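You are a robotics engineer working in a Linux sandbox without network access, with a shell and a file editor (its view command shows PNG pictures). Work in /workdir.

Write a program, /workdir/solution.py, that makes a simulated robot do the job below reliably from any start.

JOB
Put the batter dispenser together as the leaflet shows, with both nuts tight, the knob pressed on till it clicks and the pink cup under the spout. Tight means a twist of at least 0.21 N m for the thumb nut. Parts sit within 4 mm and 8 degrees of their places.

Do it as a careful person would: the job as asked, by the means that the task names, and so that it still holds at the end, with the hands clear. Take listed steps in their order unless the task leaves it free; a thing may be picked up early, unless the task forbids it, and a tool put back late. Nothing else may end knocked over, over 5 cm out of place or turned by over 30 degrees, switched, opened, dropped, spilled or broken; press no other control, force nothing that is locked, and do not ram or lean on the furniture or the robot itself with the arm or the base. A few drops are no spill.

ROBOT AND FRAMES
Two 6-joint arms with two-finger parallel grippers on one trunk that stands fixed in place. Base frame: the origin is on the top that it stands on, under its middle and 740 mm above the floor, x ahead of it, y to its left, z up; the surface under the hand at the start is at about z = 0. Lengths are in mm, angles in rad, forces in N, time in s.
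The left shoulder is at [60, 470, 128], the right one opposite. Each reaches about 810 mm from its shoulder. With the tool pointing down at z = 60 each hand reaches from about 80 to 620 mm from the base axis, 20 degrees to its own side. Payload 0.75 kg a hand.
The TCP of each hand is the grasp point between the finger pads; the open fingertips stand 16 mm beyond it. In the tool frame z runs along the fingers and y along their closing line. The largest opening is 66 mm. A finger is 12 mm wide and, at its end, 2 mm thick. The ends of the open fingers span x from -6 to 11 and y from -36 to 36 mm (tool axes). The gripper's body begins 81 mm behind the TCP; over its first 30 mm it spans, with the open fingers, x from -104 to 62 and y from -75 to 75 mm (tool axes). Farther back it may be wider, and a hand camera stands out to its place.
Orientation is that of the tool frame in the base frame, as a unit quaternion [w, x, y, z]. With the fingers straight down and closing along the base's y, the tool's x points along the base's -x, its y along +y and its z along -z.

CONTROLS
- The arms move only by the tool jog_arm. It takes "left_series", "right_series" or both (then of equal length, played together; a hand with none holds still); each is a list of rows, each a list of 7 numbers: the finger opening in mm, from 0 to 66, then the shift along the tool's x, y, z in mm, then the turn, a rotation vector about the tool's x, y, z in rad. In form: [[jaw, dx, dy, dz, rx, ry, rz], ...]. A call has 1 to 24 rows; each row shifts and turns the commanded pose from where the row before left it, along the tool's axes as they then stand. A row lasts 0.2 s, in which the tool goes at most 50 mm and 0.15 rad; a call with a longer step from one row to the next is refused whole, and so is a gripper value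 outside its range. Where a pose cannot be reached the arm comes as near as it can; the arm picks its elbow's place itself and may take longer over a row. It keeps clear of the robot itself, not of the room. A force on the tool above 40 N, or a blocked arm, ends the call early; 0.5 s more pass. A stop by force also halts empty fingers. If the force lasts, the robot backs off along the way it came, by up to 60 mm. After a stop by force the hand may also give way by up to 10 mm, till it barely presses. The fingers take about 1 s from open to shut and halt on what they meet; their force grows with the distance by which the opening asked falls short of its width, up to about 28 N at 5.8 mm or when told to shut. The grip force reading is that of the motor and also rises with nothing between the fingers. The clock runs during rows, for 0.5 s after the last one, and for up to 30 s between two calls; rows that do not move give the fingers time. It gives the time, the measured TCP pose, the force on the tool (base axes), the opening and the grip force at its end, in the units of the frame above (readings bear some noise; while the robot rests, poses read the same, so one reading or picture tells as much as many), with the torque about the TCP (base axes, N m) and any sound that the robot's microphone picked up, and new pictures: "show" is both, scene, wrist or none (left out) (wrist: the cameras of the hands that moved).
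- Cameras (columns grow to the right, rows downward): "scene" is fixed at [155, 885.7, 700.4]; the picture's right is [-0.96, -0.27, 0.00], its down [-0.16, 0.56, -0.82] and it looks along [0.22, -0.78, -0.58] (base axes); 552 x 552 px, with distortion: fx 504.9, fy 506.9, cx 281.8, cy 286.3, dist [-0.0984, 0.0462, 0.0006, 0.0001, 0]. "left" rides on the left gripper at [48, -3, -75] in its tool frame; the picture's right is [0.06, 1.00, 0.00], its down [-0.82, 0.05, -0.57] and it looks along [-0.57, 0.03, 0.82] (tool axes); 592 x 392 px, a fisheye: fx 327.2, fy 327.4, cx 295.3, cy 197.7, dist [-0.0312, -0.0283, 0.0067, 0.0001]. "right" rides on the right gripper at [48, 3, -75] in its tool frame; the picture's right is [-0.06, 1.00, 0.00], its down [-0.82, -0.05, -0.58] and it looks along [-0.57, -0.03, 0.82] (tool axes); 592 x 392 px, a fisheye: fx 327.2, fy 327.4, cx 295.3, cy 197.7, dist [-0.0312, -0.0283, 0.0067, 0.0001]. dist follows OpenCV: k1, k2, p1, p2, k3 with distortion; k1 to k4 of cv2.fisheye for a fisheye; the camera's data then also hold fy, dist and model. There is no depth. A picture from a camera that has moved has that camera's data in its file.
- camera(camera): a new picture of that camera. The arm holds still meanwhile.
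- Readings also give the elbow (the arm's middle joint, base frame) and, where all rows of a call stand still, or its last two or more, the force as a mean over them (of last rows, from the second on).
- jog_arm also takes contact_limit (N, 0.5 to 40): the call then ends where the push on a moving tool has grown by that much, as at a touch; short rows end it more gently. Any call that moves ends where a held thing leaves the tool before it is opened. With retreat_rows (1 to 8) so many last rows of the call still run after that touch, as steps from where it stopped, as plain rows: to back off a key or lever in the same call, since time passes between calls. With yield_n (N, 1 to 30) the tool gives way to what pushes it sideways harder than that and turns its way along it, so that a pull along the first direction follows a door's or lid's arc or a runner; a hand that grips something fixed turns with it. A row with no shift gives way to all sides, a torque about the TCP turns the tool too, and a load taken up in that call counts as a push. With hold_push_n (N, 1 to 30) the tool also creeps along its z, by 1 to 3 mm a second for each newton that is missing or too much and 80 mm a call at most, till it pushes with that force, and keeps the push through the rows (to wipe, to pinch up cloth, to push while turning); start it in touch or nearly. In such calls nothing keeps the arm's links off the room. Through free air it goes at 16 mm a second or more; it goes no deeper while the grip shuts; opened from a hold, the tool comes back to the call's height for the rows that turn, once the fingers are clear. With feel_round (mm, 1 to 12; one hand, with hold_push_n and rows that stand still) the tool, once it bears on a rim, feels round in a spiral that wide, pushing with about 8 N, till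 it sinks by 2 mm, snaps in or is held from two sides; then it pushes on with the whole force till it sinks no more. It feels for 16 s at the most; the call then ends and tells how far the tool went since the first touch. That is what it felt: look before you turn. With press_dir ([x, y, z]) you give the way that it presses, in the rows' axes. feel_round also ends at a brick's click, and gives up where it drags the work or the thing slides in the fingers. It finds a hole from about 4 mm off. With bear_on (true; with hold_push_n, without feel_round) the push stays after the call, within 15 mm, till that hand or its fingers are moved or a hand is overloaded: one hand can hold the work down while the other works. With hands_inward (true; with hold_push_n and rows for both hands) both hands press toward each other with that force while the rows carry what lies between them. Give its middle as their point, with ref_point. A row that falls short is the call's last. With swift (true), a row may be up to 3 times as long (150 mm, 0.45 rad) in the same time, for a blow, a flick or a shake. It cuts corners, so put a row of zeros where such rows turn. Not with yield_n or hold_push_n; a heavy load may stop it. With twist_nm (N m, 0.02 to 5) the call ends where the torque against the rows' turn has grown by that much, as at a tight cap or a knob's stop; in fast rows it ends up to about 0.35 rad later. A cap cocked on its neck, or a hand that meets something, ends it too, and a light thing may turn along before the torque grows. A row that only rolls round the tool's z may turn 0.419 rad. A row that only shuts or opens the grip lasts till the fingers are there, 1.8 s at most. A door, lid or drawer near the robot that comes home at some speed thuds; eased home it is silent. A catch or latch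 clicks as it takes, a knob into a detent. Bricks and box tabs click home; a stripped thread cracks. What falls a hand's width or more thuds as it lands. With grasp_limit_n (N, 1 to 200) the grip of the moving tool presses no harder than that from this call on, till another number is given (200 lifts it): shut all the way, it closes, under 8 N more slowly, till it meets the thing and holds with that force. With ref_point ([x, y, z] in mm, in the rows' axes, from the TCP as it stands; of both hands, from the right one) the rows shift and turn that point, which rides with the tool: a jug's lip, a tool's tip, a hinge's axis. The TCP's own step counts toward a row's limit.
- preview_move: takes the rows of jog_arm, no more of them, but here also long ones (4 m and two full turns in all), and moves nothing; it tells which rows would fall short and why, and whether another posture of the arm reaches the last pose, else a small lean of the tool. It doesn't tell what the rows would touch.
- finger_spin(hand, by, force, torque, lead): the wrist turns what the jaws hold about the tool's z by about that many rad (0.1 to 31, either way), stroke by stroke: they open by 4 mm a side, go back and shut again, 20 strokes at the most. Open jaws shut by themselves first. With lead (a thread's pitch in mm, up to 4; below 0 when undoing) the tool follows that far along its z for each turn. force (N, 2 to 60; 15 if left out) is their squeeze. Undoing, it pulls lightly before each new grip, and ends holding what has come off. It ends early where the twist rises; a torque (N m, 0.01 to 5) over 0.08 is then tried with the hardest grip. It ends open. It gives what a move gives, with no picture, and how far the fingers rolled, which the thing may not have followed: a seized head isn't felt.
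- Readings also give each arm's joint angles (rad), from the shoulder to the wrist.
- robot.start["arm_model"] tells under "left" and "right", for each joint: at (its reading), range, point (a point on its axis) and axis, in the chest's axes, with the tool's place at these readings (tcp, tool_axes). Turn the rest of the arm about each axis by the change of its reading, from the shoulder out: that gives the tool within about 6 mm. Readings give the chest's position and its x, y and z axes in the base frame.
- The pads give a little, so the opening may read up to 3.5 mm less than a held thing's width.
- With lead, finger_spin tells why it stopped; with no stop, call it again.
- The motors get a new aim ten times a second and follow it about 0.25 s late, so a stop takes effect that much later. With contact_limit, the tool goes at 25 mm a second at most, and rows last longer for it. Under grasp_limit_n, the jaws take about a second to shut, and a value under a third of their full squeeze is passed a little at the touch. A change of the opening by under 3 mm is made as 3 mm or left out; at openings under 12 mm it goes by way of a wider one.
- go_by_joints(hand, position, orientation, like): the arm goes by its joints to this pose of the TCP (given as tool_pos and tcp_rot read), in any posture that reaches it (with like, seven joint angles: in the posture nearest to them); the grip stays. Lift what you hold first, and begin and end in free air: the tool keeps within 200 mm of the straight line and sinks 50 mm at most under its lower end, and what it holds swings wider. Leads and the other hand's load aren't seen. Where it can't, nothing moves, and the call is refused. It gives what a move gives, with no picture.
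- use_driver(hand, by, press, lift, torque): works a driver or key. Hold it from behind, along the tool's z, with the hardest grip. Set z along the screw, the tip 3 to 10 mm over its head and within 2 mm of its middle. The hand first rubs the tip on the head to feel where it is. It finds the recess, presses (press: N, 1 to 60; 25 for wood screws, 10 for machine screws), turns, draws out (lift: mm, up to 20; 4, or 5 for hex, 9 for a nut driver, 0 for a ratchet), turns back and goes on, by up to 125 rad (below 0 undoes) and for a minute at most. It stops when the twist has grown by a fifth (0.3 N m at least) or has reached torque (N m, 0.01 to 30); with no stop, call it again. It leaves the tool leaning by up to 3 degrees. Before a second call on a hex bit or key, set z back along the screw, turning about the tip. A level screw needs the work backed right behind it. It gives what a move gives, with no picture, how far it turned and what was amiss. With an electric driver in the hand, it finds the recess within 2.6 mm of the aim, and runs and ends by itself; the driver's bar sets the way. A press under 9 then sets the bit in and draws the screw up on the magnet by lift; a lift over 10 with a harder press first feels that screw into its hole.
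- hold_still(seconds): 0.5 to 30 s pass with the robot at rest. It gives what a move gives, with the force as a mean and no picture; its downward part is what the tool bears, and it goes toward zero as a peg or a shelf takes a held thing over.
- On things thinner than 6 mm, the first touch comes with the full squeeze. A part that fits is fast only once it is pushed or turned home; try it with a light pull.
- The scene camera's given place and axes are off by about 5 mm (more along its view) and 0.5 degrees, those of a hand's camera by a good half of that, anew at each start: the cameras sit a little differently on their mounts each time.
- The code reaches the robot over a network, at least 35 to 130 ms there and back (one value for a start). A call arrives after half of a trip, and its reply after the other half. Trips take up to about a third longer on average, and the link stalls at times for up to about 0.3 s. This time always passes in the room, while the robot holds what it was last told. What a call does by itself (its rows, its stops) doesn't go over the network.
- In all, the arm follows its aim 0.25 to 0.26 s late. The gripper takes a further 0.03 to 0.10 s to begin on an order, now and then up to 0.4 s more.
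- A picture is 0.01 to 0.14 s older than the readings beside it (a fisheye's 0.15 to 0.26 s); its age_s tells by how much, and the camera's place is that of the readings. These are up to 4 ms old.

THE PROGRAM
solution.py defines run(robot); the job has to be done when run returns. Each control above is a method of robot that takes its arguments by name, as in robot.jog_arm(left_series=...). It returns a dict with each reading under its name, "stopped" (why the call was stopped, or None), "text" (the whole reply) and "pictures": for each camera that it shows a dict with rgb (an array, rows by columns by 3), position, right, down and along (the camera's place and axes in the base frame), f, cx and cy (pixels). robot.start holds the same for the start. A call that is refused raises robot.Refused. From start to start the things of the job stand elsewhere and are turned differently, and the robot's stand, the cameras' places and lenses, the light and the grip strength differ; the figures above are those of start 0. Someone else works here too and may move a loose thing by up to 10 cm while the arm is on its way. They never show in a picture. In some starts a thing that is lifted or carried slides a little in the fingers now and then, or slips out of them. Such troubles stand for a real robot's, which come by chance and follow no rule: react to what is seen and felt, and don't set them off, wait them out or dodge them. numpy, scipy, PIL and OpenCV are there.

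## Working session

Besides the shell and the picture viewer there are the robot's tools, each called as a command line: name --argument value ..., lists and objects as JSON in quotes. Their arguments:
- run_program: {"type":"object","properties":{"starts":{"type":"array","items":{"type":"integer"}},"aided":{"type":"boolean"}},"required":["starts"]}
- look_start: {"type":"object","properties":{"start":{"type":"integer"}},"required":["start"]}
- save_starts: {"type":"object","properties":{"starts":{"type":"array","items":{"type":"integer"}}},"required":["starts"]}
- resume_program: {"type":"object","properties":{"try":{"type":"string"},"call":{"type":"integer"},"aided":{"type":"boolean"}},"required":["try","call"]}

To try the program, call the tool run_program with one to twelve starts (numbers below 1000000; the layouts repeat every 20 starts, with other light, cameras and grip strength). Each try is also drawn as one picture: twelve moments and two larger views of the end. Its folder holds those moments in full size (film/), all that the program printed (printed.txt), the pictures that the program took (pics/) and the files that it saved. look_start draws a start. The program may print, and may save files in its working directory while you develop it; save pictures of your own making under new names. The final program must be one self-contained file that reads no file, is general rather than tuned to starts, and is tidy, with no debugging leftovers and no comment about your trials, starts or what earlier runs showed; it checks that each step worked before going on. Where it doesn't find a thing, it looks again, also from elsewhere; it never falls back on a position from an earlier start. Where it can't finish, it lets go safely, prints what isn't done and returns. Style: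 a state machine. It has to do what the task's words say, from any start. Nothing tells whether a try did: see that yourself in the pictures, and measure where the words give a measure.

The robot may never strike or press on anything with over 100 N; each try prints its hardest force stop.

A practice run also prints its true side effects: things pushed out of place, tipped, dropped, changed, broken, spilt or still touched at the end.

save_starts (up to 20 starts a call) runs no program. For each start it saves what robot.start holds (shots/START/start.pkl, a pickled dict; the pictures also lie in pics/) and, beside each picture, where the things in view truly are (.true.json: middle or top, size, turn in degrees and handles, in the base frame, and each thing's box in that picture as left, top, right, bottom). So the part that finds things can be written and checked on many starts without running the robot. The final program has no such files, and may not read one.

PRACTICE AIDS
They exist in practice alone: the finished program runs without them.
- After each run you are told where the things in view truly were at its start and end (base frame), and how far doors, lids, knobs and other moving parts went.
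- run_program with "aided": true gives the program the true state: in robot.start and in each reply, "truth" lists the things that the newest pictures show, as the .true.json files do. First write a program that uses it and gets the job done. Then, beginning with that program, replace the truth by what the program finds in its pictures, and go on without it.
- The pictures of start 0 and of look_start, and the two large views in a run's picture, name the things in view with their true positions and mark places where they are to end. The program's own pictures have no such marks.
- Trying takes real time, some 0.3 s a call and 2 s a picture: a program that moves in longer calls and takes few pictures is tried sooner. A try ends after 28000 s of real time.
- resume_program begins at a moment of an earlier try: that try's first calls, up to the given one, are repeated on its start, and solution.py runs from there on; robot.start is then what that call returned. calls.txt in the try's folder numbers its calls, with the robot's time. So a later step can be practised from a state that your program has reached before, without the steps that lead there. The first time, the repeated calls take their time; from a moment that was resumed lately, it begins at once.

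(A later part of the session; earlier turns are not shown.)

```bash
cd /workdir; cat src/40_arm.py src/50_view.py src/60_world.py src/70_hand.py
```

```text
# ----------------------------------------------------------------------------- arms

UPPER_ARM, FOREARM, TOOL = np.array([59.55, 0, 300.0]), 300.0, 200.0
JOINT_RANGE = np.array([[-3.05, 3.05], [-1.81, 1.22], [0.04, 3.10], [-3.05, 3.05], [-1.83, 2.19], [-3.05, 3.05]])


class Arm:
    """Kinematics of one arm, with the corrections learnt for its joints, base and camera."""

    SPREAD = np.r_[[0.012, 0.012, 0.015, 0.03, 0.025, 0.025], [3.0] * 3, [0.008] * 3, [3.0] * 3, [0.006] * 3]

    def __init__(self, side):
        self.side = side
        self.nominal_base = self.base = pose((60, 470 * side, 128.1))
        along, right = unit([-0.5748, 0.0351 * side, 0.8175]), unit([0.0604 * side, 0.9982, 0])
        down = unit(np.cross(along, right))
        self.nominal_mount = self.mount = pose((47.9, -2.8 * side, -75.3), np.c_[np.cross(down, along), down, along])
        self.offsets = np.zeros(6)

    def absorb(self, step):
        self.offsets = self.offsets + step[:6]
        self.base, self.mount = nudged(self.base, step[6:12]), nudged(self.mount, step[12:])

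    def links(self, joints, true=True):
        """Frames at the six joints and at the TCP, for one posture or a stack of them."""
        joints = np.asarray(joints, float) + (self.offsets if true else 0)
        frame, frames = self.base if true else self.nominal_base, []
        steps = (0 * Z, 0 * Z, UPPER_ARM, FOREARM * Z, 0 * Z, 0 * Z)
        for i, step in enumerate(steps):
            roll = i in (0, 3, 5)
            angle = joints[..., i] * (-self.side if roll else 1)
            a, b = (0, 1) if roll else (2, 0)
            link = np.tile(pose(step), angle.shape + (1, 1))
            link[..., a, a] = link[..., b, b] = np.cos(angle)
            link[..., b, a], link[..., a, b] = np.sin(angle), -np.sin(angle)
            frame = frame @ link
            frames.append(frame)
        return frames + [frame @ pose(TOOL * Z)]

    def tool(self, joints, true=True):
        return self.links(joints, true)[6]

    def jacobian(self, joints, true=True):
        """Motion of the tool about the origin for each joint."""
        frames = self.links(joints, true)
        axes = [-self.side * frames[i][:3, 2] if i in (0, 3, 5) else frames[i][:3, 1] for i in range(6)]
        return np.array([np.r_[np.cross(frame[:3, 3], axis), axis] for frame, axis in zip(frames, axes)]).T

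    def sensitivity(self, joints, camera):
        """Motion of the tool, or of its camera, for each correction."""
        lens = twists(self.tool(joints) @ self.mount) if camera else np.zeros((6, 6))
        return np.hstack([self.jacobian(joints), twists(self.base), lens])

    def postures(self, tool, true=True, margin=0.03):
        """The postures, elbow up, that put the tool there."""
        tool = inverse(self.base if true else self.nominal_base) @ tool
        wrist = tool[:3, 3] - TOOL * tool[:3, 2]
        upper, crank = norm(UPPER_ARM), np.arctan2(UPPER_ARM[0], UPPER_ARM[2])
        cosine = (wrist @ wrist - upper ** 2 - FOREARM ** 2) / (2 * upper * FOREARM)
        if abs(cosine) > 1:
            return []
        heading, bend = np.arctan2(wrist[1], wrist[0]), np.arccos(cosine)
        lean = np.arctan2(norm(wrist[:2]), wrist[2]) - np.arctan2(FOREARM * np.sin(bend), upper + FOREARM * cosine)
        rest = (turn(Z * heading) @ turn(Y * (lean + bend))).T @ tool[:3, :3]
        roll, spin = np.arctan2(rest[1, 2], rest[0, 2]), np.arctan2(rest[2, 1], -rest[2, 0])
        pitch, sense, out = np.arccos(np.clip(rest[2, 2], -1, 1)), -self.side, []
        for flip in (0, 1):
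            joints = np.array([sense * heading, lean - crank, bend + crank, sense * roll + flip * np.pi,
                               pitch * (1 - 2 * flip), sense * spin + flip * np.pi])
            joints = wrap(joints - (self.offsets if true else 0))
            if (joints > JOINT_RANGE[:, 0] + margin).all() and (joints < JOINT_RANGE[:, 1] - margin).all():
                out.append(joints)
        return out

    def posture_near(self, tool, like, true=True, margin=0.03):
        return min(self.postures(tool, true, margin), key=lambda joints: abs(joints - like).sum(), default=None)

    def read_posture(self, angles, position, rotation, spread):
        """Merges the joint readings with a reading of the tool's pose, good to spread (mm, rad)."""
        tool = self.tool(angles, False)
        slope = self.jacobian(angles, False)
        slope[:3] -= skew(tool[:3, 3]) @ slope[3:]
        weight = 1 / np.repeat(spread, 3)
        miss = np.r_[position - tool[:3, 3], turn_of(rotation @ tool[:3, :3].T)] * weight
        slope = slope * weight[:, None]
        return angles + np.linalg.solve(slope.T @ slope + np.eye(6) / 0.0005 ** 2, slope.T @ miss)


# ------------------------------------------------------------------------- pictures

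def sample(image, pixels):
    flat = np.asarray(pixels, np.float32).reshape(-1, 2)
    padded = np.vstack([flat, np.zeros((256 - len(flat) % 256, 2), np.float32)]).reshape(-1, 256, 2)
    out = cv2.remap(image, padded, None, cv2.INTER_LINEAR, borderMode=cv2.BORDER_REPLICATE)
    return out.reshape(padded.size // 2, -1)[:len(flat)].reshape(pixels.shape[:-1] + image.shape[2:])


def camera_pose(picture):
    u, _, v = np.linalg.svd(np.c_[picture["right"], picture["down"], picture["along"]])
    return pose(picture["position"], u @ v)


class Mount:
    """The place of a fixed camera, or a small shake of a single picture."""

    def __init__(self, at):
        self.pose = at

    def absorb(self, step):
        self.pose = nudged(self.pose, step)


class View:
    """One picture, with the postures and openings of the arms when it was taken."""

    def __init__(self, picture, owner, joints, openings):
        self.owner, self.joints, self.openings = owner, joints, openings
        self.rgb, self.shake = np.asarray(picture["rgb"]), Mount(np.eye(4))
        self.focal, self.centre = np.array([picture["f"], picture["fy"]]), np.array([picture["cx"], picture["cy"]])
        self.distortion, self.fisheye = np.array(picture["dist"], float), picture["model"] == "fisheye"
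        self.image = cv2.GaussianBlur(16 * np.sqrt(self.rgb.astype(np.float32) + 8), (0, 0), 0.7)
        self.free = np.zeros(self.rgb.shape[:2], np.float32)
        self.free[3:-3, 3:-3] = 1
        self.cache = {}
        self.locate()
        if self.fisheye:
            self.mask_fingers()

    def locate(self):
        if self.fisheye:
            self.pose = self.owner.tool(self.joints[self.owner]) @ self.owner.mount @ self.shake.pose
        else:
            self.pose = self.owner.pose @ self.shake.pose
        self.eye = self.pose[:3, 3]

    def mask_fingers(self):
        rows, columns = np.indices(self.free.shape)
        hidden = (np.hypot(columns - self.centre[0], rows - self.centre[1]) > 0.95 * self.focal[0]).astype(np.uint8)
        for hull in finger_hulls(round(self.openings[self.owner])):
            points = local(self.owner.mount, hull.skin(4))
            points = points[points[:, 2] > 0.3 * norm(points)]
            if len(points) > 2:
                cv2.fillConvexPoly(hidden, cv2.convexHull(self.pixels(points).round().astype(np.int32)), 1)
        self.free *= 1 - cv2.dilate(hidden, np.ones((7, 7), np.uint8))

    def pixels(self, points):
        k = self.distortion
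        if self.fisheye:
            radius = norm(points[..., :2]) + 1e-9
            angle = np.minimum(np.arctan2(radius, points[..., 2]), 1.5)
            s = angle * angle
            gain = angle * (1 + s * (k[0] + s * (k[1] + s * (k[2] + s * k[3])))) / radius
            return points[..., :2] * gain[..., None] * self.focal + self.centre
        flat = points[..., :2] / np.maximum(points[..., 2:], 1e-3)
        s = np.minimum((flat * flat).sum(-1, keepdims=True), 2)
        lean = 2 * (flat @ k[[3, 2]])[..., None]
        return (flat * (1 + s * (k[0] + s * (k[1] + s * k[4])) + lean) + s * k[[3, 2]]) * self.focal + self.centre

    def project(self, points):
        return self.pixels(local(self.pose, points))

    def rays(self, pixels):
        lens = np.array([[self.focal[0], 0, self.centre[0]], [0, self.focal[1], self.centre[1]], [0, 0, 1]])
        undistort = cv2.fisheye.undistortPoints if self.fisheye else cv2.undistortPoints
        flat = undistort(np.asarray(pixels, float).reshape(-1, 1, 2), lens, self.distortion).reshape(-1, 2)
        return unit(np.c_[flat, np.ones(len(flat))]) @ self.pose[:3, :3].T

    def normals(self, points, tangents):
        pixels = self.project(points)
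        along = unit(self.project(points + 0.1 * tangents) - pixels)
        return pixels, np.stack([along[..., 1], -along[..., 0]], -1)

    def slopes(self, points, normals):
        """Pixels along the normals for each motion of the points about the origin."""
        moved = self.project(points[:, None] + 0.01 * np.eye(3)) - self.project(points)[:, None]
        gain = (moved * normals[:, None]).sum(2) / 0.01
        return np.c_[gain, np.cross(points, gain)]

    def edges(self, pixels, normals, reach):
        """Distance along each normal to the likeliest edge, and that edge's strength."""
        span = int(np.ceil(2 * reach)) + 2
        steps = np.arange(-span, span + 0.1, 0.5)
        across = pixels[:, None] + steps[:, None] * normals[:, None]
        along = (normals[:, ::-1] * [-1, 1])[:, None]
        profile = sum(sample(self.image, across + k * along) for k in (-1, 0, 1)) / 3
        strength, steps = norm(profile[:, 2:] - profile[:, :-2]), steps[2:-2]
        a, b, c = strength[:, :-2], strength[:, 1:-1], strength[:, 2:]
        merit = np.where((b > a) & (b >= c), b / (b + 10) * np.exp(-0.5 * (steps / reach) ** 2), 0)
        best = (np.arange(len(pixels)), merit.argmax(1))
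        a, b, c = a[best], b[best], c[best]
        return steps[best[1]] + 0.25 * (a - c) / np.minimum(a - 2 * b + c, -1e-6), np.where(merit[best] > 0, b, 0)

    def agreement(self, pixels, normals, blur):
        """How well the picture's edges near the pixels lie across the normals, -1 to 1."""
        if blur not in self.cache:
            gx, gy = [cv2.Sobel(self.image, cv2.CV_32F, i, 1 - i, scale=1 / 8) for i in (1, 0)]
            tensor = np.dstack([(gx * gx - gy * gy).sum(2), 2 * (gx * gy).sum(2), (gx * gx + gy * gy).sum(2)])
            tensor = cv2.GaussianBlur(tensor, (0, 0), 0.7)
            grain = tensor[..., :2] / (tensor[..., 2:] + 25) * self.free[..., None]
            self.cache[blur] = cv2.GaussianBlur(grain, (0, 0), blur)
        grain = sample(self.cache[blur], pixels)
        nx, ny = normals[..., 0], normals[..., 1]
        return grain[..., 0] * (nx * nx - ny * ny) + grain[..., 1] * 2 * nx * ny


# ------------------------------------------------------------------------ the world

class Part:
    """A rigid thing. Its frame is given in the world, or in the tool of the arm that holds it."""

    def __init__(self, name, solids, grain=5):
        self.name, self.solids, self.grip = name, solids, GRIPS.get(name)
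        self.skin = np.vstack([solid.skin(grain) for solid in solids])
        self.middle = (self.skin.min(0) + self.skin.max(0)) / 2
        self.reach = norm(self.skin - self.middle).max()
        self.frame, self.holder = None, None

    def absorb(self, step):
        self.frame = nudged(self.frame @ pose(self.middle), step) @ pose(-self.middle)

    def pose_at(self, joints):
        return self.frame if self.holder is None else self.holder.tool(joints[self.holder]) @ self.frame

    def spins(self):
        """The turns about its axis that leave the part as it is."""
        count = 2 if self.name in ("stand", "yoke") else 24
        return [pose(0 * Z, turn(Z * 2 * np.pi * i / count)) for i in range(count)]

    def hides(self, at, points, eye):
        points, eye = local(at, points), local(at, eye)
        way = unit(points - eye)
        near = norm(np.cross(way, self.middle - eye)) < self.reach
        hidden = np.zeros(len(points), bool)
        if near.any():
            hidden[near] = np.any([solid.hides(points[near], eye) for solid in self.solids], 0)
        return hidden

    def outline(self, at, eye, spacing):
        """Points, spacing rad apart, and tangents of the outline that the part does not hide itself."""
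        step = spacing * max(norm(local(at, eye) - self.middle), 60)
        points, tangents = joined([solid.outline(local(at, eye), step) for solid in self.solids])
        points, tangents = place(at, points), tangents @ at[:3, :3].T
        shown = ~self.hides(at, points, eye)
        return points[shown], tangents[shown]


class World:
    """Kalman filter over the arms' corrections, the scene camera and the parts' poses."""

    def __init__(self):
        self.slots, self.covariance, self.parts = {}, np.zeros((0, 0)), []

    def enter(self, item, spread):
        """Gives an item of the state a fresh uncertainty, a vector of spreads or a covariance."""
        size = len(self.covariance)
        if item not in self.slots:
            self.slots[item] = np.arange(size, size + len(spread))
            self.covariance = np.pad(self.covariance, (0, len(spread)))
        self.covariance[self.slots[item]] = self.covariance[:, self.slots[item]] = 0
        self.loosen(item, spread)

    def loosen(self, item, spread):
        spread = np.asarray(spread, float)
        self.covariance[np.ix_(self.slots[item], self.slots[item])] += np.diag(spread ** 2) if spread.ndim == 1 else spread

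    def put(self, part, frame, spread, holder=None):
        """Sets a part's frame; spread is along and about the axes of that frame's parent."""
        part.frame, part.holder = frame, holder
        axes = np.kron(np.eye(2), frame[:3, :3].T)
        self.enter(part, axes @ np.diag(np.square(spread)) @ axes.T)
        if part not in self.parts:
            self.parts.append(part)

    def lose(self, part):
        part.frame = part.holder = None
        if part in self.parts:
            self.parts.remove(part)

    def snapshot(self):
        return self.covariance.copy(), list(self.parts), {item: dict(vars(item)) for item in self.slots}

    def restore(self, snapshot, views=()):
        covariance, self.parts, fields = snapshot
        self.covariance[:len(covariance), :len(covariance)] = covariance
        for item, values in fields.items():
            vars(item).update(values)
        for view in views:
            view.locate()

    def visible(self, view, part, at=None, spacing=3.0):
        """Points, pixels and normals of the part's outline, as far as nothing hides it."""
        points, tangents = part.outline(part.pose_at(view.joints) if at is None else at, view.eye, spacing / view.focal[0])
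        pixels, normals = view.normals(points, tangents)
        shown = sample(view.free, pixels) > 0.99
        shown[shown] = self.in_sight(view.owner, view.eye, points[shown], part, view.joints, view.openings)
        return points[shown], pixels[shown], normals[shown]

    def in_sight(self, owner, eye, points, but, joints, openings):
        shown = np.ones(len(points), bool)
        for other in self.parts:
            if other is not but and shown.any():
                shown[shown] = ~other.hides(other.pose_at(joints), points[shown], eye)
        for arm in joints:
            if arm is not owner and shown.any():
                shown[shown] = ~arm_hides(arm.links(joints[arm]), openings[arm], points[shown], eye)
        return shown

    def motions(self, view, part):
        """Motion of the part against the camera, for each number of the state."""
        out = np.zeros((6, len(self.covariance)))
        out[:, self.slots[part]] = twists(part.pose_at(view.joints) @ pose(part.middle))
        if part.holder is not None:
            out[:, self.slots[part.holder]] = part.holder.sensitivity(view.joints[part.holder], False)
        if view.fisheye:
            out[:, self.slots[view.owner]] -= view.owner.sensitivity(view.joints[view.owner], True)
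        else:
            out[:, self.slots[view.owner]] -= twists(view.owner.pose)
        return out

    def support(self, views, part, at=None):
        """The share of the part's visible outline that lies on edges, and its number of points."""
        found = []
        for view in views:
            _, pixels, normals = self.visible(view, part, at)
            if len(pixels):
                miss, strength = view.edges(pixels, normals, 1.0)
                found.extend((abs(miss) < 0.9) & (strength > 3))
        return np.mean(found) if found else 0.0, len(found)

    def fit(self, views, parts, reaches=(3, 2, 1.5, 1, 1), search=0):
        """Updates the state from the edges that the parts show in the views."""
        items = [item for item in self.slots if not isinstance(item, Part) or item.frame is not None]
        size = len(self.covariance)
        prior = np.linalg.inv(self.covariance)
        shake_prior = np.diag(np.repeat([0.15, 0.0005], 3) ** -2.0)
        total, shakes = np.zeros(size), [np.zeros(6) for _ in views]
        for view in views:
            view.shake.pose = np.eye(4)
            view.locate()
        for i, reach in enumerate(([3] if search else []) + list(reaches)):
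            terms = [self.edge_terms(view, parts, reach, search if i == 0 else 0) for view in views]
            step, shake_steps = np.zeros(size), [np.zeros(6) for _ in views]
            for _ in range(3):
                information, pull, backs = prior.copy(), -prior @ total, []
                for rows, shake, shake_step in zip(terms, shakes, shake_steps):
                    both, push = np.zeros((size + 6, size + 6)), np.zeros(size + 6)
                    for slopes, motion, miss, weight in rows:
                        rest = miss - slopes @ (motion @ np.r_[step, shake_step])
                        weight = weight / (1 + (rest / (0.6 * reach)) ** 2) ** 2 if i or not search else weight
                        both += motion.T @ (slopes.T @ (slopes * weight[:, None])) @ motion
                        push += motion.T @ (slopes.T @ (weight * miss))
                    ease = np.linalg.inv(both[size:, size:] + shake_prior)
                    link, own = both[:size, size:], push[size:] - shake_prior @ shake
                    information += both[:size, :size] - link @ ease @ link.T
                    pull += push[:size] - link @ ease @ own
                    backs.append((ease, link, own))
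                step = np.linalg.solve(information, pull)
                shake_steps = [ease @ (own - link.T @ step) for ease, link, own in backs]
            total += step
            for item in items:
                item.absorb(step[self.slots[item]])
            for view, shake, shake_step in zip(views, shakes, shake_steps):
                shake += shake_step
                view.shake.absorb(shake_step)
                view.locate()
        covariance = np.linalg.inv(information)
        self.covariance = (covariance + covariance.T) / 2

    def edge_terms(self, view, parts, reach, search):
        rows = []
        for part in parts:
            points, pixels, normals = self.visible(view, part)
            if len(points) < 8:
                continue
            if search:
                steps = np.arange(-search, search + 1, 2)
                shifts = np.stack(np.meshgrid(steps, steps), -1).reshape(-1, 1, 2)
                merit = view.agreement(pixels + shifts, normals, 1.5).mean(1)
                miss = normals @ shifts[merit.argmax(), 0]
                weight = np.full(len(miss), 0.1 * max(merit.max() - 0.15, 0))
            else:
                miss, strength = view.edges(pixels, normals, reach)
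                weight = strength / (strength + 8) / reach ** 2
            motion = np.c_[self.motions(view, part), -twists(view.pose)]
            rows.append((view.slopes(points, normals), motion, miss, weight))
        return rows


# -------------------------------------------------------------------------- the hands

SAG = np.array([0, 46, 19, 100, 70, 0]) * 1e-3
PLAY, PLAY_UNDER_LOAD = np.array([3, 4.6, 3.4, 4, 4, 4]) * 1e-3, np.array([0, 30, 11, 0, 0, 0]) * 1e-3
LEVERS = np.array([450, 500, 400, 150, 220, 110.0])


class Trouble(Exception):
    """A step did not work out and has to be tried anew."""


def travel(a, b):
    return norm((b - a) * LEVERS)


class Hand(Arm):
    """An arm with soft joints, whose command has to lead it by their sag and dead band."""

    def __init__(self, name, side):
        super().__init__(side)
        self.name, self.jaw, self.drift = name, WIDEST, np.zeros(6)
        self.joints = self.command = self.opening = self.force = None
        self.home = self.postures(pose((290, 380 * side, 330), facing(-0.37 * side, 0.2)))[0]

    def note(self, reply):
        angles = np.delete(reply[self.name + "_joint angles"], 2)
        rotation = Rotation.from_quat(np.roll(reply[self.name + "_tcp_rot"], -1)).as_matrix()
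        self.joints = self.read_posture(angles, reply[self.name + "_tool_pos"], rotation, (0.1, 0.002))
        self.opening, self.force = reply[self.name + "_opening"], np.array(reply[self.name + "_wrist_force"])

    def now(self):
        return self.tool(self.joints)

    def shoulder(self):
        return self.base[:3, 3]

    def friction(self, joints):
        """Sag and half the dead band of each joint."""
        weight = place(self.tool(joints, False), -120 * Z)
        load = self.jacobian(joints, False).T @ np.r_[Z, np.cross(weight, Z)] / 1000
        return SAG * load, PLAY + PLAY_UNDER_LOAD * abs(load)

    def slack(self):
        """Where each command lies in its joint's dead band."""
        return self.command - self.joints - self.friction(self.joints)[0] - self.drift

    def strain(self, point):
        """How far the command of a point of the tool lies beyond what the dead bands explain."""
        slack, play = self.slack(), self.friction(self.joints)[1]
        motion = self.jacobian(self.joints) @ (slack - np.clip(slack, -play, play))
        return motion[:3] + np.cross(motion[3:], place(self.now(), point))

    def commands(self, path):
        """Two commands for each posture: one takes up the dead band, the next one moves."""
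        out, command, here = [], self.command, self.joints
        for goal in path:
            sense = np.sign(goal - here) * (abs(goal - here) > 2e-4)
            (sag, play), (next_sag, next_play) = self.friction(here), self.friction(goal)
            ready = command + sense * np.maximum(0.8 * play - sense * (command - here - sag - self.drift), 0)
            command = ready + goal - here + next_sag - sag + sense * (next_play - play)
            out, here = out + [ready, command], goal
        return out

    def learn(self, step, before):
        """A joint that has just moved freely has its command at the edge of its dead band."""
        moved = np.sign(step) * (self.joints - before) > 1.5e-3
        self.drift += moved * (self.slack() - np.sign(step) * self.friction(self.joints)[1])

    def rows(self, commands):
        frames = self.tool(commands, False)
        steps = np.linalg.inv(frames[:-1]) @ frames[1:]
        return np.c_[np.full(len(steps), self.jaw), steps[:, :3, 3], turn_of(steps[:, :3, :3])]

    def posture_for(self, tool):
        joints = self.posture_near(tool, self.joints)
        if joints is None or abs(joints - self.joints).max() > 1.2:
            raise Trouble("a pose is out of reach")
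        return joints

    def correction(self, tool, point, tilt):
        """The posture that puts a point of the tool in its place; the wrist rests while the tilt is fine."""
        if norm(turn_of(tool[:3, :3] @ self.now()[:3, :3].T)) > tilt:
            return self.posture_for(tool)
        joints = self.joints.copy()
        for _ in range(2):
            at, slope = place(self.tool(joints), point), self.jacobian(joints)[:, :3]
            joints[:3] += np.linalg.solve(slope[:3] - skew(at) @ slope[3:], place(tool, point) - at)
        return joints


class Rig:
    """Moves the hands and takes the pictures."""

    def __init__(self, robot, world):
        self.robot, self.world = robot, world
        self.hands = self.left, self.right = Hand("left", 1), Hand("right", -1)
        self.note(robot.start)
        for hand in self.hands:
            hand.command = hand.joints
            world.enter(hand, hand.SPREAD)

    def other(self, hand):
        return self.right if hand is self.left else self.left

    def note(self, reply):
        self.text = reply["text"]
        for hand in self.hands:
            hand.note(reply)

    def postures(self):
        return {hand: hand.joints for hand in self.hands}

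    def openings(self):
        return {hand: hand.opening for hand in self.hands}

    def picture(self, hand):
        picture = self.robot.camera(camera=hand.name)["pictures"][hand.name]
        tool = camera_pose(picture) @ inverse(hand.nominal_mount)
        hand.joints = hand.read_posture(hand.joints, tool[:3, 3], tool[:3, :3], (0.05, 0.0001))
        self.world.loosen(hand, np.r_[np.full(6, 1e-4), np.zeros(12)])
        return View(picture, hand, self.postures(), self.openings())

    def play(self, tracks, stride=35.0, rest=1, **options):
        """Runs the hands' commands through their tracks of joint commands, in step with each other."""
        dense = {hand: [hand.command] for hand in tracks}
        for goals in zip(*tracks.values()):
            lines = {hand: np.linspace(dense[hand][-1], goal, 9) for hand, goal in zip(tracks, goals)}
            rows = np.vstack([hand.rows(commands) for hand, commands in lines.items()])
            count = int(8.5 * max(norm(rows[:, 1:4]).max() / stride, norm(rows[:, 4:]).max() / 0.12)) + 1
            for hand, commands in lines.items():
                dense[hand].extend(np.linspace(commands[0], commands[-1], count + 1)[1:])
        dense = {hand: np.array(commands + commands[-1:] * rest) for hand, commands in dense.items()}
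        for first in range(0, max(map(len, dense.values())) - 1, 24):
            parts = {hand: commands[first:first + 25] for hand, commands in dense.items()}
            reply = self.robot.jog_arm(**{hand.name + "_series": hand.rows(part).tolist() for hand, part in parts.items()}, **options)
            self.note(reply)
            for hand, part in parts.items():
                hand.command = hand.posture_near(hand.tool(part[-1], False), hand.joints, False, -1)
            if reply["stopped"] or any(travel(hand.command, hand.joints) > 120 for hand in tracks):
                self.resync(*tracks)
                raise Trouble("a move was stopped: %s" % reply["stopped"])

    def resync(self, *hands):
        for hand in hands:
            hand.command, hand.drift = hand.joints, np.zeros(6)

    def move(self, paths, stride=35.0, free=True):
        """Takes the hands along their paths of postures, which have the same length."""
        before = {hand: ([hand.joints] + list(path))[-2] for hand, path in paths.items()}
        self.play({hand: hand.commands(path) for hand, path in paths.items()}, stride)
        for hand, path in paths.items():
            if free:
                hand.learn(path[-1] - before[hand], before[hand])

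    def settle(self, hand, tool, point=0 * Z, tolerance=0.8, tilt=0.02, tries=8, free=True):
        """Creeps up on a near pose; returns the distance that is left."""
        for left in range(tries, -1, -1):
            miss = norm(place(tool, point) - place(hand.now(), point))
            leaning = norm(turn_of(tool[:3, :3] @ hand.now()[:3, :3].T)) > tilt
            if not left or (miss < tolerance and not leaning):
                return miss
            self.move({hand: [hand.correction(tool, point, tilt if left > tries // 2 else 3 * tilt)]}, 12, free)

    def glide(self, hand, tool, stride=15.0, free=True):
        """Goes straight to a near pose."""
        start = hand.now()
        count = int(norm(tool[:3, 3] - start[:3, 3]) / 40) + 1
        self.move({hand: [hand.posture_for(blend(start, tool, (i + 1) / count)) for i in range(count)]}, stride, free)

    def set_jaws(self, hands, opening, force=200):
        for hand in hands:
            hand.jaw = opening
        self.play({hand: [hand.command] for hand in hands}, rest=6 if force < 20 else 4, grasp_limit_n=force)
```

```bash
cd /workdir; cat src/75_space.py src/80_plans.py src/82_stand.py src/86_skills.py
```

```text
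# ------------------------------------------------------------------------- free space

ROOMY, CEILING = 50.0, 680.0
FIXTURES = np.vstack([tube(0, radius, height, (x, y, 0)).skin(20) for x, y, radius, height in
                      ((60, 470, 105, 25), (60, -470, 105, 25), (60, 470, 65, 120), (60, -470, 65, 120), (0, 0, 60, 90))]
                     + [place(pose(70 * Z, turn(-0.33 * Y)), tube(0, 45, 700, 0 * Z).skin(25))])
BOX_EDGES = HAND_BODY[2].skin(20)


def ground(board, points, edge=0.0):
    """Height to keep above: the board, the bare table, or the clutter and the wall beyond it."""
    x, y, _ = local(board.frame, points).T
    on_board = (abs(x) < BOARD_HALF[0] + edge) & (abs(y) < BOARD_HALF[1] + edge)
    return np.where(x > 380, CEILING, np.where(y < -420, 90.0, BOARD_TOP * on_board))


def discomfort(joints):
    """Grows toward the joints' limits and the postures in which the arm moves badly."""
    ends = np.minimum(joints - JOINT_RANGE[:, 0], JOINT_RANGE[:, 1] - joints)
    near = np.r_[0.35 - ends, 0.75 - joints[2], joints[2] - 2.2, 0.6 - abs(joints[4])].clip(0)
    return 0.3 * abs(joints[3]) + 0.12 * abs(joints[5]) + 8 * near @ near


class Space:
    """What one arm, with its load, has to keep clear of."""

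    def __init__(self, hand, board, obstacles, opening, load=None):
        self.hand, self.board, self.fingers = hand, board, finger_hulls(round(opening))
        points = np.vstack([FIXTURES] + obstacles)
        self.points = points[points[:, 2] > ground(board, points, -2) + 1.5]
        sparse = self.points[::5]
        self.sparse = sparse[norm(sparse[:, :2] - hand.shoulder()[:2]) > 110]
        self.corners = np.vstack([hull.corners for hull in self.fingers + HAND_BODY])
        self.spare = np.where(self.corners[:, 2] < -60, 5.0, 0.0)
        self.load = None if load is None else cKDTree(load)
        if load is not None:
            self.corners = np.vstack([self.corners, load[::7]])
            self.spare = np.pad(self.spare, (0, len(load[::7])))
        self.low, self.high = self.corners.min(0) - ROOMY, self.corners.max(0) + ROOMY

    def gap(self, joints):
        """The least clearance in this posture, up to ROOMY."""
        frames = self.hand.links(joints)
        shoulder, elbow, wrist = [frame[:3, 3] for frame in frames[1:4]]
        corners, box = place(frames[6], self.corners), place(frames[6], BOX_EDGES)
        if norm((wrist - shoulder)[:2]) < 140 or segment_gap(box, elbow, wrist).min() < 30:
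            return -ROOMY
        gaps = [ROOMY, (corners[:, 2] - ground(self.board, corners) - self.spare).min(), CEILING - max(corners[:, 2].max(), elbow[2]),
                segment_gap(corners, shoulder, elbow).min() - LINK_RADII[0],
                segment_gap(self.sparse, shoulder, elbow).min() - LINK_RADII[0],
                segment_gap(self.sparse, elbow, wrist).min() - LINK_RADII[1]]
        near = local(frames[6], self.points)
        near = near[((near > self.low) & (near < self.high)).all(1)]
        if len(near) and min(gaps) > 0:
            gaps += [hull.gap(near).min() for hull in self.fingers] + [hull.gap(near).min() - 5 for hull in HAND_BODY]
            if self.load is not None:
                gaps.append(self.load.query(near, distance_upper_bound=ROOMY)[0].min() - 2)
        return min(gaps)

    def along(self, tools, margin, like=None):
        """Postures through the tool poses that keep the margin, or None."""
        path = []
        for tool in tools:
            options = self.hand.postures(tool, margin=0.08)
            joints = min(options, key=discomfort if like is None else functools.partial(travel, like), default=None)
            if joints is None or joints[2] < 0.35 or abs(joints[4]) < 0.25 or (path and abs(joints - like).max() > 0.6):
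                return None
            path, like = path + [joints], joints
        return path if all(self.gap(joints) > margin for joints in path) else None

    def route(self, start, goal, margin=24.0):
        """Waypoints to the goal; the margin shrinks only toward ends that lie nearer to things."""
        ends = [(joints, self.gap(joints) - 1.5) for joints in (start, goal)]

        def spare(joints):
            return self.gap(joints) - min(margin, *(gap + 0.08 * travel(joints, end) for end, gap in ends))

        def passable(a, b):
            share, length = 0.0, travel(a, b) + 1e-6
            while share < 1:
                room = spare(a + (b - a) * share)
                if room < 0:
                    return False
                share += max(room, 9) / length
            return True

        if passable(start, goal):
            return [goal]
        dice, nodes = np.random.default_rng(0), [start, goal, self.hand.home]
        for end, rise in itertools.product((start, goal), (40, 90, 160)):
            tool = self.hand.tool(end)
            ways = [self.hand.posture_near(shifted(tool, way * rise), end) for way in (Z, -tool[:3, 2])]
            nodes += [joints for joints in ways + [end - np.eye(6)[1] * rise / 400] if joints is not None]
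        verdicts = {}
        for spread in (0.15, 0.3, 0.45):
            nodes += [start + (goal - start) * dice.random() + dice.normal([0, -spread, 0, 0, 0, 0], spread) for _ in range(24)]
            inside = [(joints > JOINT_RANGE[:, 0] + 0.1).all() and (joints < JOINT_RANGE[:, 1] - 0.1).all() for joints in nodes]
            usable = np.array([i < 2 or (inside[i] and spare(joints) >= 0) for i, joints in enumerate(nodes)])
            lengths = (travel(np.array(nodes)[:, None], np.array(nodes)) + 60) * np.outer(usable, usable)
            for _ in range(150):
                for edge in [edge for edge, good in verdicts.items() if not good]:
                    lengths[edge] = 0
                before, chain = shortest_path(lengths, indices=0, return_predecessors=True)[1], [1]
                while chain[0] > 0:
                    chain.insert(0, before[chain[0]])
                if chain[0] < 0:
                    break
                for edge in zip(chain, chain[1:]):
                    if edge not in verdicts:
                        verdicts[edge] = passable(nodes[edge[0]], nodes[edge[1]])
                    if not verdicts[edge]:
                        break
                else:
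                    return [nodes[i] for i in chain[1:]]
        return None


# ------------------------------------------------------------------------------ plans

APPROACH, HOVER, LIFT = 45.0, 16.0, 40.0

# A hold is the tool's pose in the part's frame. Spin turns the part's goal about its axis.
Plan = collections.namedtuple("Plan", "cost hand hold spin")


def hold_at(grip, pitch, side=1, heading=0.0):
    rotation = facing(heading, pitch)
    point = np.array(grip.point, float) * [1, side, 1]
    position = point - rotation @ [2 * abs(np.sin(pitch)), 0, grip.depth]
    lowest = place(pose(position, rotation), [(-3, 0, FINGERTIP), (8, 0, FINGERTIP)])[:, 2].min()
    return pose(position + Z * max(grip.low - lowest, 0) * (abs(pitch) < 1.3), rotation)


def holds(grip, pitches):
    signed = sorted({sign * pitch for pitch in pitches for sign in (1, -1)}, key=abs)
    return [(pitch * DEG, hold_at(grip, pitch * DEG, side)) for pitch in signed for side in ((1, -1) if grip.point[1] else (1,))]


def gape(grip):
    return min(WIDEST, grip.width + 24)


def release_gape(grip):
    return min(WIDEST, grip.width + 16)


def backed(tool, distance):
    return tool @ pose(-distance * Z)


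def righted(frame):
    """The frame spun about its z so that its y lies level."""
    level = local(pose(0 * Z, frame[:3, :3]), Z)
    return frame @ pose(0 * Z, turn(Z * np.arctan2(level[1], level[0])))


class Planner:
    """Chooses grasps, routes and viewpoints from what the world model holds."""

    def __init__(self, rig, board):
        self.rig, self.world, self.board = rig, rig.world, board

    def skins(self, skip=()):
        return [place(part.pose_at(self.rig.postures()), part.skin) for part in self.world.parts if part not in skip]

    def space(self, hand, opening=None, skip=(), alone=False, extra=()):
        held = [part for part in self.world.parts if part.holder is hand]
        obstacles, other = self.skins(held + list(skip)) + list(extra), self.rig.other(hand)
        if not alone:
            obstacles.append(arm_skin(other.links(other.joints), other.opening))
        load = place(held[0].frame, held[0].skin) if held and held[0] not in skip else None
        return Space(hand, self.board, obstacles, hand.opening if opening is None else opening, load)

    @staticmethod
    def best(space, options, margin=2.0):
        """Of (key, tool poses) options, the most comfortable one with room: (cost, key), or None."""
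        ranked = []
        for key, tools in options:
            costs = [min(map(discomfort, space.hand.postures(tool, margin=0.08)), default=np.inf) for tool in (tools[0], tools[-1])]
            ranked.append((np.mean(costs), key, tools))
        found = []
        for cost, key, tools in sorted(ranked, key=lambda option: option[0]):
            if cost > min([total for total, _ in found], default=50):
                break
            path = space.along(tools, margin)
            if path:
                found.append((cost + 0.05 * max(12 - space.gap(path[0]), 0) + 0.1 * max(3 - space.gap(path[-1]), 0), key))
        return min(found, key=lambda option: option[0], default=None)

    def pick_up(self, space, part, at, hold):
        """The best turn of a hold about the part's axis for taking it: (cost, hold), or None."""
        options = []
        for spin in part.spins():
            tool = at @ spin @ hold
            if tool[2, 2] < -0.15 and space.hand.postures(shifted(tool, LIFT * Z)):
                options.append((spin @ hold, [backed(tool, APPROACH), backed(tool, APPROACH / 2), tool]))
        return self.best(space, options)

    def set_down(self, space, part, mouth, seat, hold):
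        """The best spin of a part's goal for bringing it there: (cost, spin), or None."""
        options = []
        for spin in part.spins():
            first, last = mouth @ spin @ hold, seat @ spin @ hold
            options.append((spin, [shifted(first, HOVER * Z), blend(first, last, 0.5), backed(last, 25), last]))
        return self.best(space, options)

    def transfer(self, part, at, mouth, seat, pitches=None, hands=None):
        """The best way for one hand to take a part from a pose to a seat, or None."""
        plans = []
        for hand in hands or self.rig.hands:
            taking = self.space(hand, gape(part.grip), [part], True, [place(at, part.skin)])
            leaving = self.space(hand, release_gape(part.grip), [part], True, [place(seat, part.skin)])
            for pitch, hold in holds(part.grip, pitches or part.grip.pitches):
                extra = 0.5 * pitch ** 2 + 0.3 * (pitch < 0)
                pick = self.pick_up(taking, part, at, hold) if all(plan.cost > extra for plan in plans) else None
                put = pick and self.set_down(leaving, part, mouth, seat, pick[1])
                if put:
                    plans.append(Plan(pick[0] + put[0] + extra, hand, pick[1], put[1]))
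        return min(plans, key=lambda plan: plan.cost, default=None)

    def free_spots(self, part, near):
        """Places on the board that have room round them, the nearest first."""
        grid = place(self.board.frame, [(x, y, BOARD_TOP) for x in range(-120, 121, 30) for y in range(-330, 331, 30)])
        points = np.vstack(self.skins([part]))
        room = cKDTree(points[points[:, 2] > BOARD_TOP + 4, :2]).query(grid[:, :2])[0] - part.reach
        order = np.argsort(norm(grid - near) - 2 * np.minimum(room, 70))
        return grid[order][room[order] > 25]

    def clear_share(self, hand, eye, focus, parts, radius):
        """How much of the parts' outlines near the focus an eye would see."""
        shares, postures = [], self.rig.postures()
        for part in parts:
            points = part.outline(part.pose_at(postures), eye, 0.02)[0]
            points = points[norm(points - focus) < radius]
            if len(points):
                shares.append(self.world.in_sight(hand, eye, points, part, postures, self.rig.openings()).mean())
        return (min(shares) + np.mean(shares)) / 2 if shares else 1.0

    def viewpoint(self, hand, focus, parts, avoid=(), distances=(165, 210, 280), slopes=(12, 25, 40, 60), radius=30.0):
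        """A posture whose camera sees much of the parts near the focus, from a new side; or None."""
        space, options = self.space(hand, WIDEST), []
        for heading, slope, distance in itertools.product(np.arange(0, 360, 20) * DEG, slopes, distances):
            rotation = facing(heading, (55 - slope) * DEG)
            sight = rotation @ hand.mount[:3, 2]
            tool = pose(focus - distance * sight - rotation @ hand.mount[:3, 3], rotation)
            joints = min(hand.postures(tool, margin=0.1), key=discomfort, default=None)
            if joints is not None and joints[2] > 0.4 and abs(joints[4]) > 0.25:
                fresh = min([norm(np.cross(sight, unit(focus - eye))) for eye in avoid], default=1)
                merit = (0.25 + fresh) * min(distances) / distance * np.exp(-0.15 * discomfort(joints) - 0.002 * abs(slope - slopes[1]))
                options.append((merit, joints, focus - distance * sight))
        found = []
        for merit, joints, eye in sorted(options, key=lambda option: -option[0]):
            if len(found) > 24 or merit < max([score for score, _ in found], default=0):
                break
            if space.gap(joints) > 30:
                found.append((merit * self.clear_share(hand, eye, focus, parts, radius), joints))
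        score, joints = max(found, key=lambda option: option[0], default=(0, None))
        return joints if score > 0 else None


# A nut is spun with the fingers straight down, and both hands have to reach the middle.
# A stand that is too far off for that, or not level, is carried by its posts.

NUT_REACH, MIDDLE_REACH = 505.0, 600.0
CORNERS = np.array([(x, y, 0) for x in (-110, 110) for y in (-60, 60)])
SMALL = ("cup", "nut", "knob", "spring", "lid")


def out_of_reach(rig, frame):
    """By how much the work on a stand in this pose lies too far from the shoulders."""
    spots = place(frame, [POST_SPAN * X, -POST_SPAN * X, 0 * X])
    far = np.array([norm((spots - hand.shoulder())[:, :2]) for hand in rig.hands])
    return max(far[:, :2].min(0).max() - NUT_REACH, far[:, 2].max() - MIDDLE_REACH)


def plate_gap(frame, points):
    """How far the nearest of the points lies from the stand's plate, seen from above."""
    return norm((abs(local(frame, points)[:, :2]) - PLATE_HALF).clip(0)).min()


def stand_sites(planner, stand):
    """Level poses within reach for the stand, each with the small parts in its way; the best first."""
    clouds = {part: place(part.frame, part.skin) for part in planner.world.parts if part is not stand and part.name != "leaflet"}
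    clouds = {part: cloud[cloud[:, 2] > BOARD_TOP + 4 * (part is planner.board) - 20 * (part is not planner.board)][::3] for part, cloud in clouds.items()}
    heading, sites = np.arctan2(stand.frame[1, 0], stand.frame[0, 0]), []
    for x, y, spin in itertools.product(range(180, 420, 12), range(-120, 121, 12), np.arange(-90, 90, 10) * DEG):
        site = pose((x, y, BOARD_TOP), turn(Z * (heading + spin)))
        inset = (BOARD_HALF - abs(local(planner.board.frame, place(site, CORNERS))[:, :2])).min()
        reach = out_of_reach(planner.rig, site)
        if inset > -15 and reach < -5:
            gaps = {part: plate_gap(site, cloud) for part, cloud in clouds.items()}
            in_way = [part for part, gap in gaps.items() if gap < 12]
            if all(part.name in SMALL for part in in_way):
                room = min(gap for part, gap in gaps.items() if part not in in_way and part is not planner.board)
                cost = norm(site[:3, 3] - stand.frame[:3, 3]) / 200 + abs(spin) + 3.5 * len(in_way)
                sites.append((cost + max(45 - room, 0) / 15 + max(reach + 30, 0) / 30 + max(5 - inset, 0) / 10, site, in_way))
    return [option[1:] for option in sorted(sites, key=lambda option: option[0])]


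def carry_frames(start, site):
    high = max(start[2, 3], site[2, 3]) + 42
    over = [pose(np.r_[frame[:2, 3], high], site[:3, :3] if frame is site else swing(frame[:3, 2], Z) @ frame[:3, :3]) for frame in (start, site)]
    return [start] + [blend(*over, share) for share in np.linspace(0, 1, 6)] + [site]


def stand_carry(planner, stand):
    """A site for the stand, a hold on a post for each hand and the parts in the way; or None."""
    rig, grip, tried = planner.rig, stand.grip, []
    spaces = {hand: planner.space(hand, gape(grip), [stand], True) for hand in rig.hands}
    others = np.vstack(planner.skins([stand, planner.board]))
    for site, in_way in stand_sites(planner, stand):
        frames = carry_frames(stand.frame, site)
        swept = np.vstack([local(frame, others[::2]) for frame in frames[1:-1]])
        repeat = any(norm(site[:3, 3] - old[:3, 3]) + 100 * norm(site[:3, 0] - old[:3, 0]) < 25 for old in tried)
        if repeat or ((abs(swept[:, :2]) < PLATE_HALF + 15).all(1) & (swept[:, 2] > -4)).any():
            continue
        tried.append(site)
        plans = []
        for ends in (stand.spins(), stand.spins()[::-1]):
            choice = []
            for hand, end in zip(rig.hands, ends):
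                options = [end @ hold_at(grip, pitch * DEG, 1, heading * DEG) for pitch in grip.pitches for heading in range(45, 316, 15)]
                choice.append(planner.best(spaces[hand], [(hold, [backed(frames[0] @ hold, APPROACH)] + [frame @ hold for frame in frames]
                                                           + [backed(site @ hold, APPROACH)]) for hold in options], 10))
            if all(choice) and hands_apart(planner, frames, [hold for _, hold in choice]):
                plans.append((choice[0][0] + choice[1][0], dict(zip(rig.hands, [hold for _, hold in choice]))))
        if plans:
            return site, min(plans, key=lambda plan: plan[0])[1], in_way
        if len(tried) > 25:
            break
    return None


def hands_apart(planner, frames, both):
    for frame in frames[::2] + frames[-1:]:
        left, right = [min(hand.postures(frame @ hold), key=discomfort) for hand, hold in zip(planner.rig.hands, both)]
        if Space(planner.rig.left, planner.board, [arm_skin(planner.rig.right.links(right), 40)], 40).gap(left) < 20:
            return False
    return True


# ----------------------------------------------------------------------------- skills

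def spread(across, up, tilt, spin=0.0):
    return np.array([across, across, up, tilt, tilt, spin]) + 1e-4


class Worker:
    """Looks at parts, takes them and sets them down."""

    def __init__(self, robot):
        self.world = World()
        self.rig = Rig(robot, self.world)
        self.board = Part("board", board_solids(), 12)
        self.planner = Planner(self.rig, self.board)

    def go(self, hand, goal, jaw=None):
        """Travels to a posture, sending the other hand home if it is in the way."""
        jaw, other = hand.jaw if jaw is None else jaw, self.rig.other(hand)
        route = self.planner.space(hand, max(jaw, hand.opening)).route(hand.joints, goal)
        if route is None and travel(other.joints, other.home) > 40 and goal is not hand.home:
            self.park(other)
            route = self.planner.space(hand, max(jaw, hand.opening)).route(hand.joints, goal)
        if route is None:
            raise Trouble("no free route for the %s hand" % hand.name)
        hand.jaw = jaw
        self.rig.move({hand: route})

    def reach(self, hand, tool, jaw=None):
        goal = min(hand.postures(tool), key=discomfort, default=None)
        if goal is None:
            raise Trouble("a pose is out of reach")
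        self.go(hand, goal, jaw)

    def park(self, hand):
        if travel(hand.joints, hand.home) > 40:
            self.go(hand, hand.home)

    def watch(self, hand, focus, parts, avoid=(), **options):
        """Takes a free hand to where it sees the parts well; tells whether there is such a place."""
        joints = self.planner.viewpoint(hand, focus, parts, avoid, **options)
        if joints is not None:
            self.go(hand, joints, WIDEST)
        return joints is not None

    def follow(self, views, parts, near, far=None):
        """Refits parts that may have moved a little, or else by more; tells whether the first one is seen."""
        for doubt, search in ((near, 0), (far, 24)):
            if doubt is not None:
                saved = self.world.snapshot()
                for part, share in zip(parts, [1.0] + [0.3] * len(parts)):
                    self.world.loosen(part, share * doubt)
                self.world.fit(views, parts, (4, 3, 2, 1.5, 1, 1) if search else (2.5, 1.5, 1, 1), search)
                support, count = self.world.support(views, parts[0])
                log("   follow", parts[0].name, search, round(support, 2), count, [round(self.world.support([v], p)[0], 2) for p in parts for v in views])
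                debug_views(self, views, parts)
                if support > 0.55 and count > 12:
                    return True
                self.world.restore(saved, views)
        return False

    def take(self, part, hand, hold, lift=LIFT):
        grip, rig = part.grip, self.rig
        self.park(rig.other(hand))
        self.reach(hand, backed(part.frame @ hold, APPROACH), gape(grip))
        if not self.follow([rig.picture(hand)], [part], spread(1, 0.3, 0.005, 0.005), spread(12, 0.5, 0.01, 0.1)):
            raise Trouble("the %s is not where it was" % part.name)
        tool = part.frame @ hold
        rig.settle(hand, backed(tool, 30), tolerance=2, tries=4)
        rig.glide(hand, backed(tool, 5))
        miss = rig.settle(hand, tool, grip.depth * Z)
        rig.set_jaws([hand], 0, grip.force)
        log("   grip miss %.1f opening %.1f" % (miss, hand.opening))
        if not grip.width - 6 < hand.opening < grip.width + 4:
            self.let_go(hand, gape(grip))
            raise Trouble("the fingers missed the %s" % part.name)
        frame = inverse(hand.now()) @ part.frame
        self.world.put(part, shifted(frame, -Y * (frame @ hold)[1, 3]), spread(0.5, 0.5, 0.01, 0.01), hand)
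        rig.glide(hand, shifted(hand.now(), lift * Z))
        self.follow([rig.picture(hand)], [part], spread(1.5, 1.5, 0.05, 0.01), spread(4, 4, 0.15, 0.05))
        log("   in hand", describe(part.frame @ hold))

    def let_go(self, hand, opening, back=APPROACH):
        """Opens the fingers and draws them back."""
        for part in self.world.parts:
            if part.holder is hand:
                self.world.put(part, hand.now() @ part.frame, spread(1, 1, 0.02, 0.01))
        self.rig.set_jaws([hand], opening)
        for distance in (back, 0.75 * back, 0.5 * back):
            if hand.posture_near(backed(hand.now(), distance), hand.joints, margin=0.05) is not None:
                self.rig.glide(hand, backed(hand.now(), distance), 10)
                break

    def lower(self, part, mouth, seat, beyond=3.0):
        """Lowers a held part from mouth to seat till it bears; returns the height that is left."""
        hand = part.holder
        foot, span = part.frame[:3, 3], max(mouth[2, 3] - seat[2, 3], 1.0)
        for _ in range(60):
            height = place(hand.now(), foot)[2] - seat[2, 3]
            push = -hand.strain(foot)[2]
            at = blend(seat, mouth, np.clip(height / span, 0, 1))
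            log("     lower h %.1f push %.1f off" % (height, push), (place(hand.now(), foot) - at[:3, 3])[:2], hand.force)
            if push > 5 or height < 0.5 - beyond:
                break
            step = np.clip(min(span - height, height - 4) / 1.5, 2, 15)
            at = blend(seat, mouth, np.clip((height - step) / span, 0, 1))
            at[2, 3] = seat[2, 3] + height - step
            self.rig.move({hand: [hand.correction(at @ inverse(part.frame), foot, 0.04)]}, 10, free=False)
        return height

    def line_up(self, part, mates, mouth):
        """Brings a held part right over the pose that mouth() gives, under the eyes of both hands."""
        hand, rig = part.holder, self.rig
        other = rig.other(hand)
        self.reach(hand, shifted(mouth(), HOVER * Z) @ inverse(part.frame))
        eye = place(hand.now(), hand.mount[:3, 3])
        eyes = [hand] + [other] * self.watch(other, mouth()[:3, 3] + 8 * Z, [part] + mates, [eye], radius=max(part.reach, 25))
        for height in (7.0, 2.0):
            views = [rig.picture(each) for each in eyes]
            if not self.follow(views, [part] + mates, spread(1, 1, 0.03, 0.01), spread(4, 4, 0.15, 0.05)):
                raise Trouble("the %s has slipped" % part.name)
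            miss = rig.settle(hand, shifted(mouth(), height * Z) @ inverse(part.frame), part.frame[:3, 3], 0.5, 0.012, 10)
            log("   lined up miss %.2f" % miss, describe(inverse(mouth()) @ hand.now() @ part.frame))
        return eyes
```

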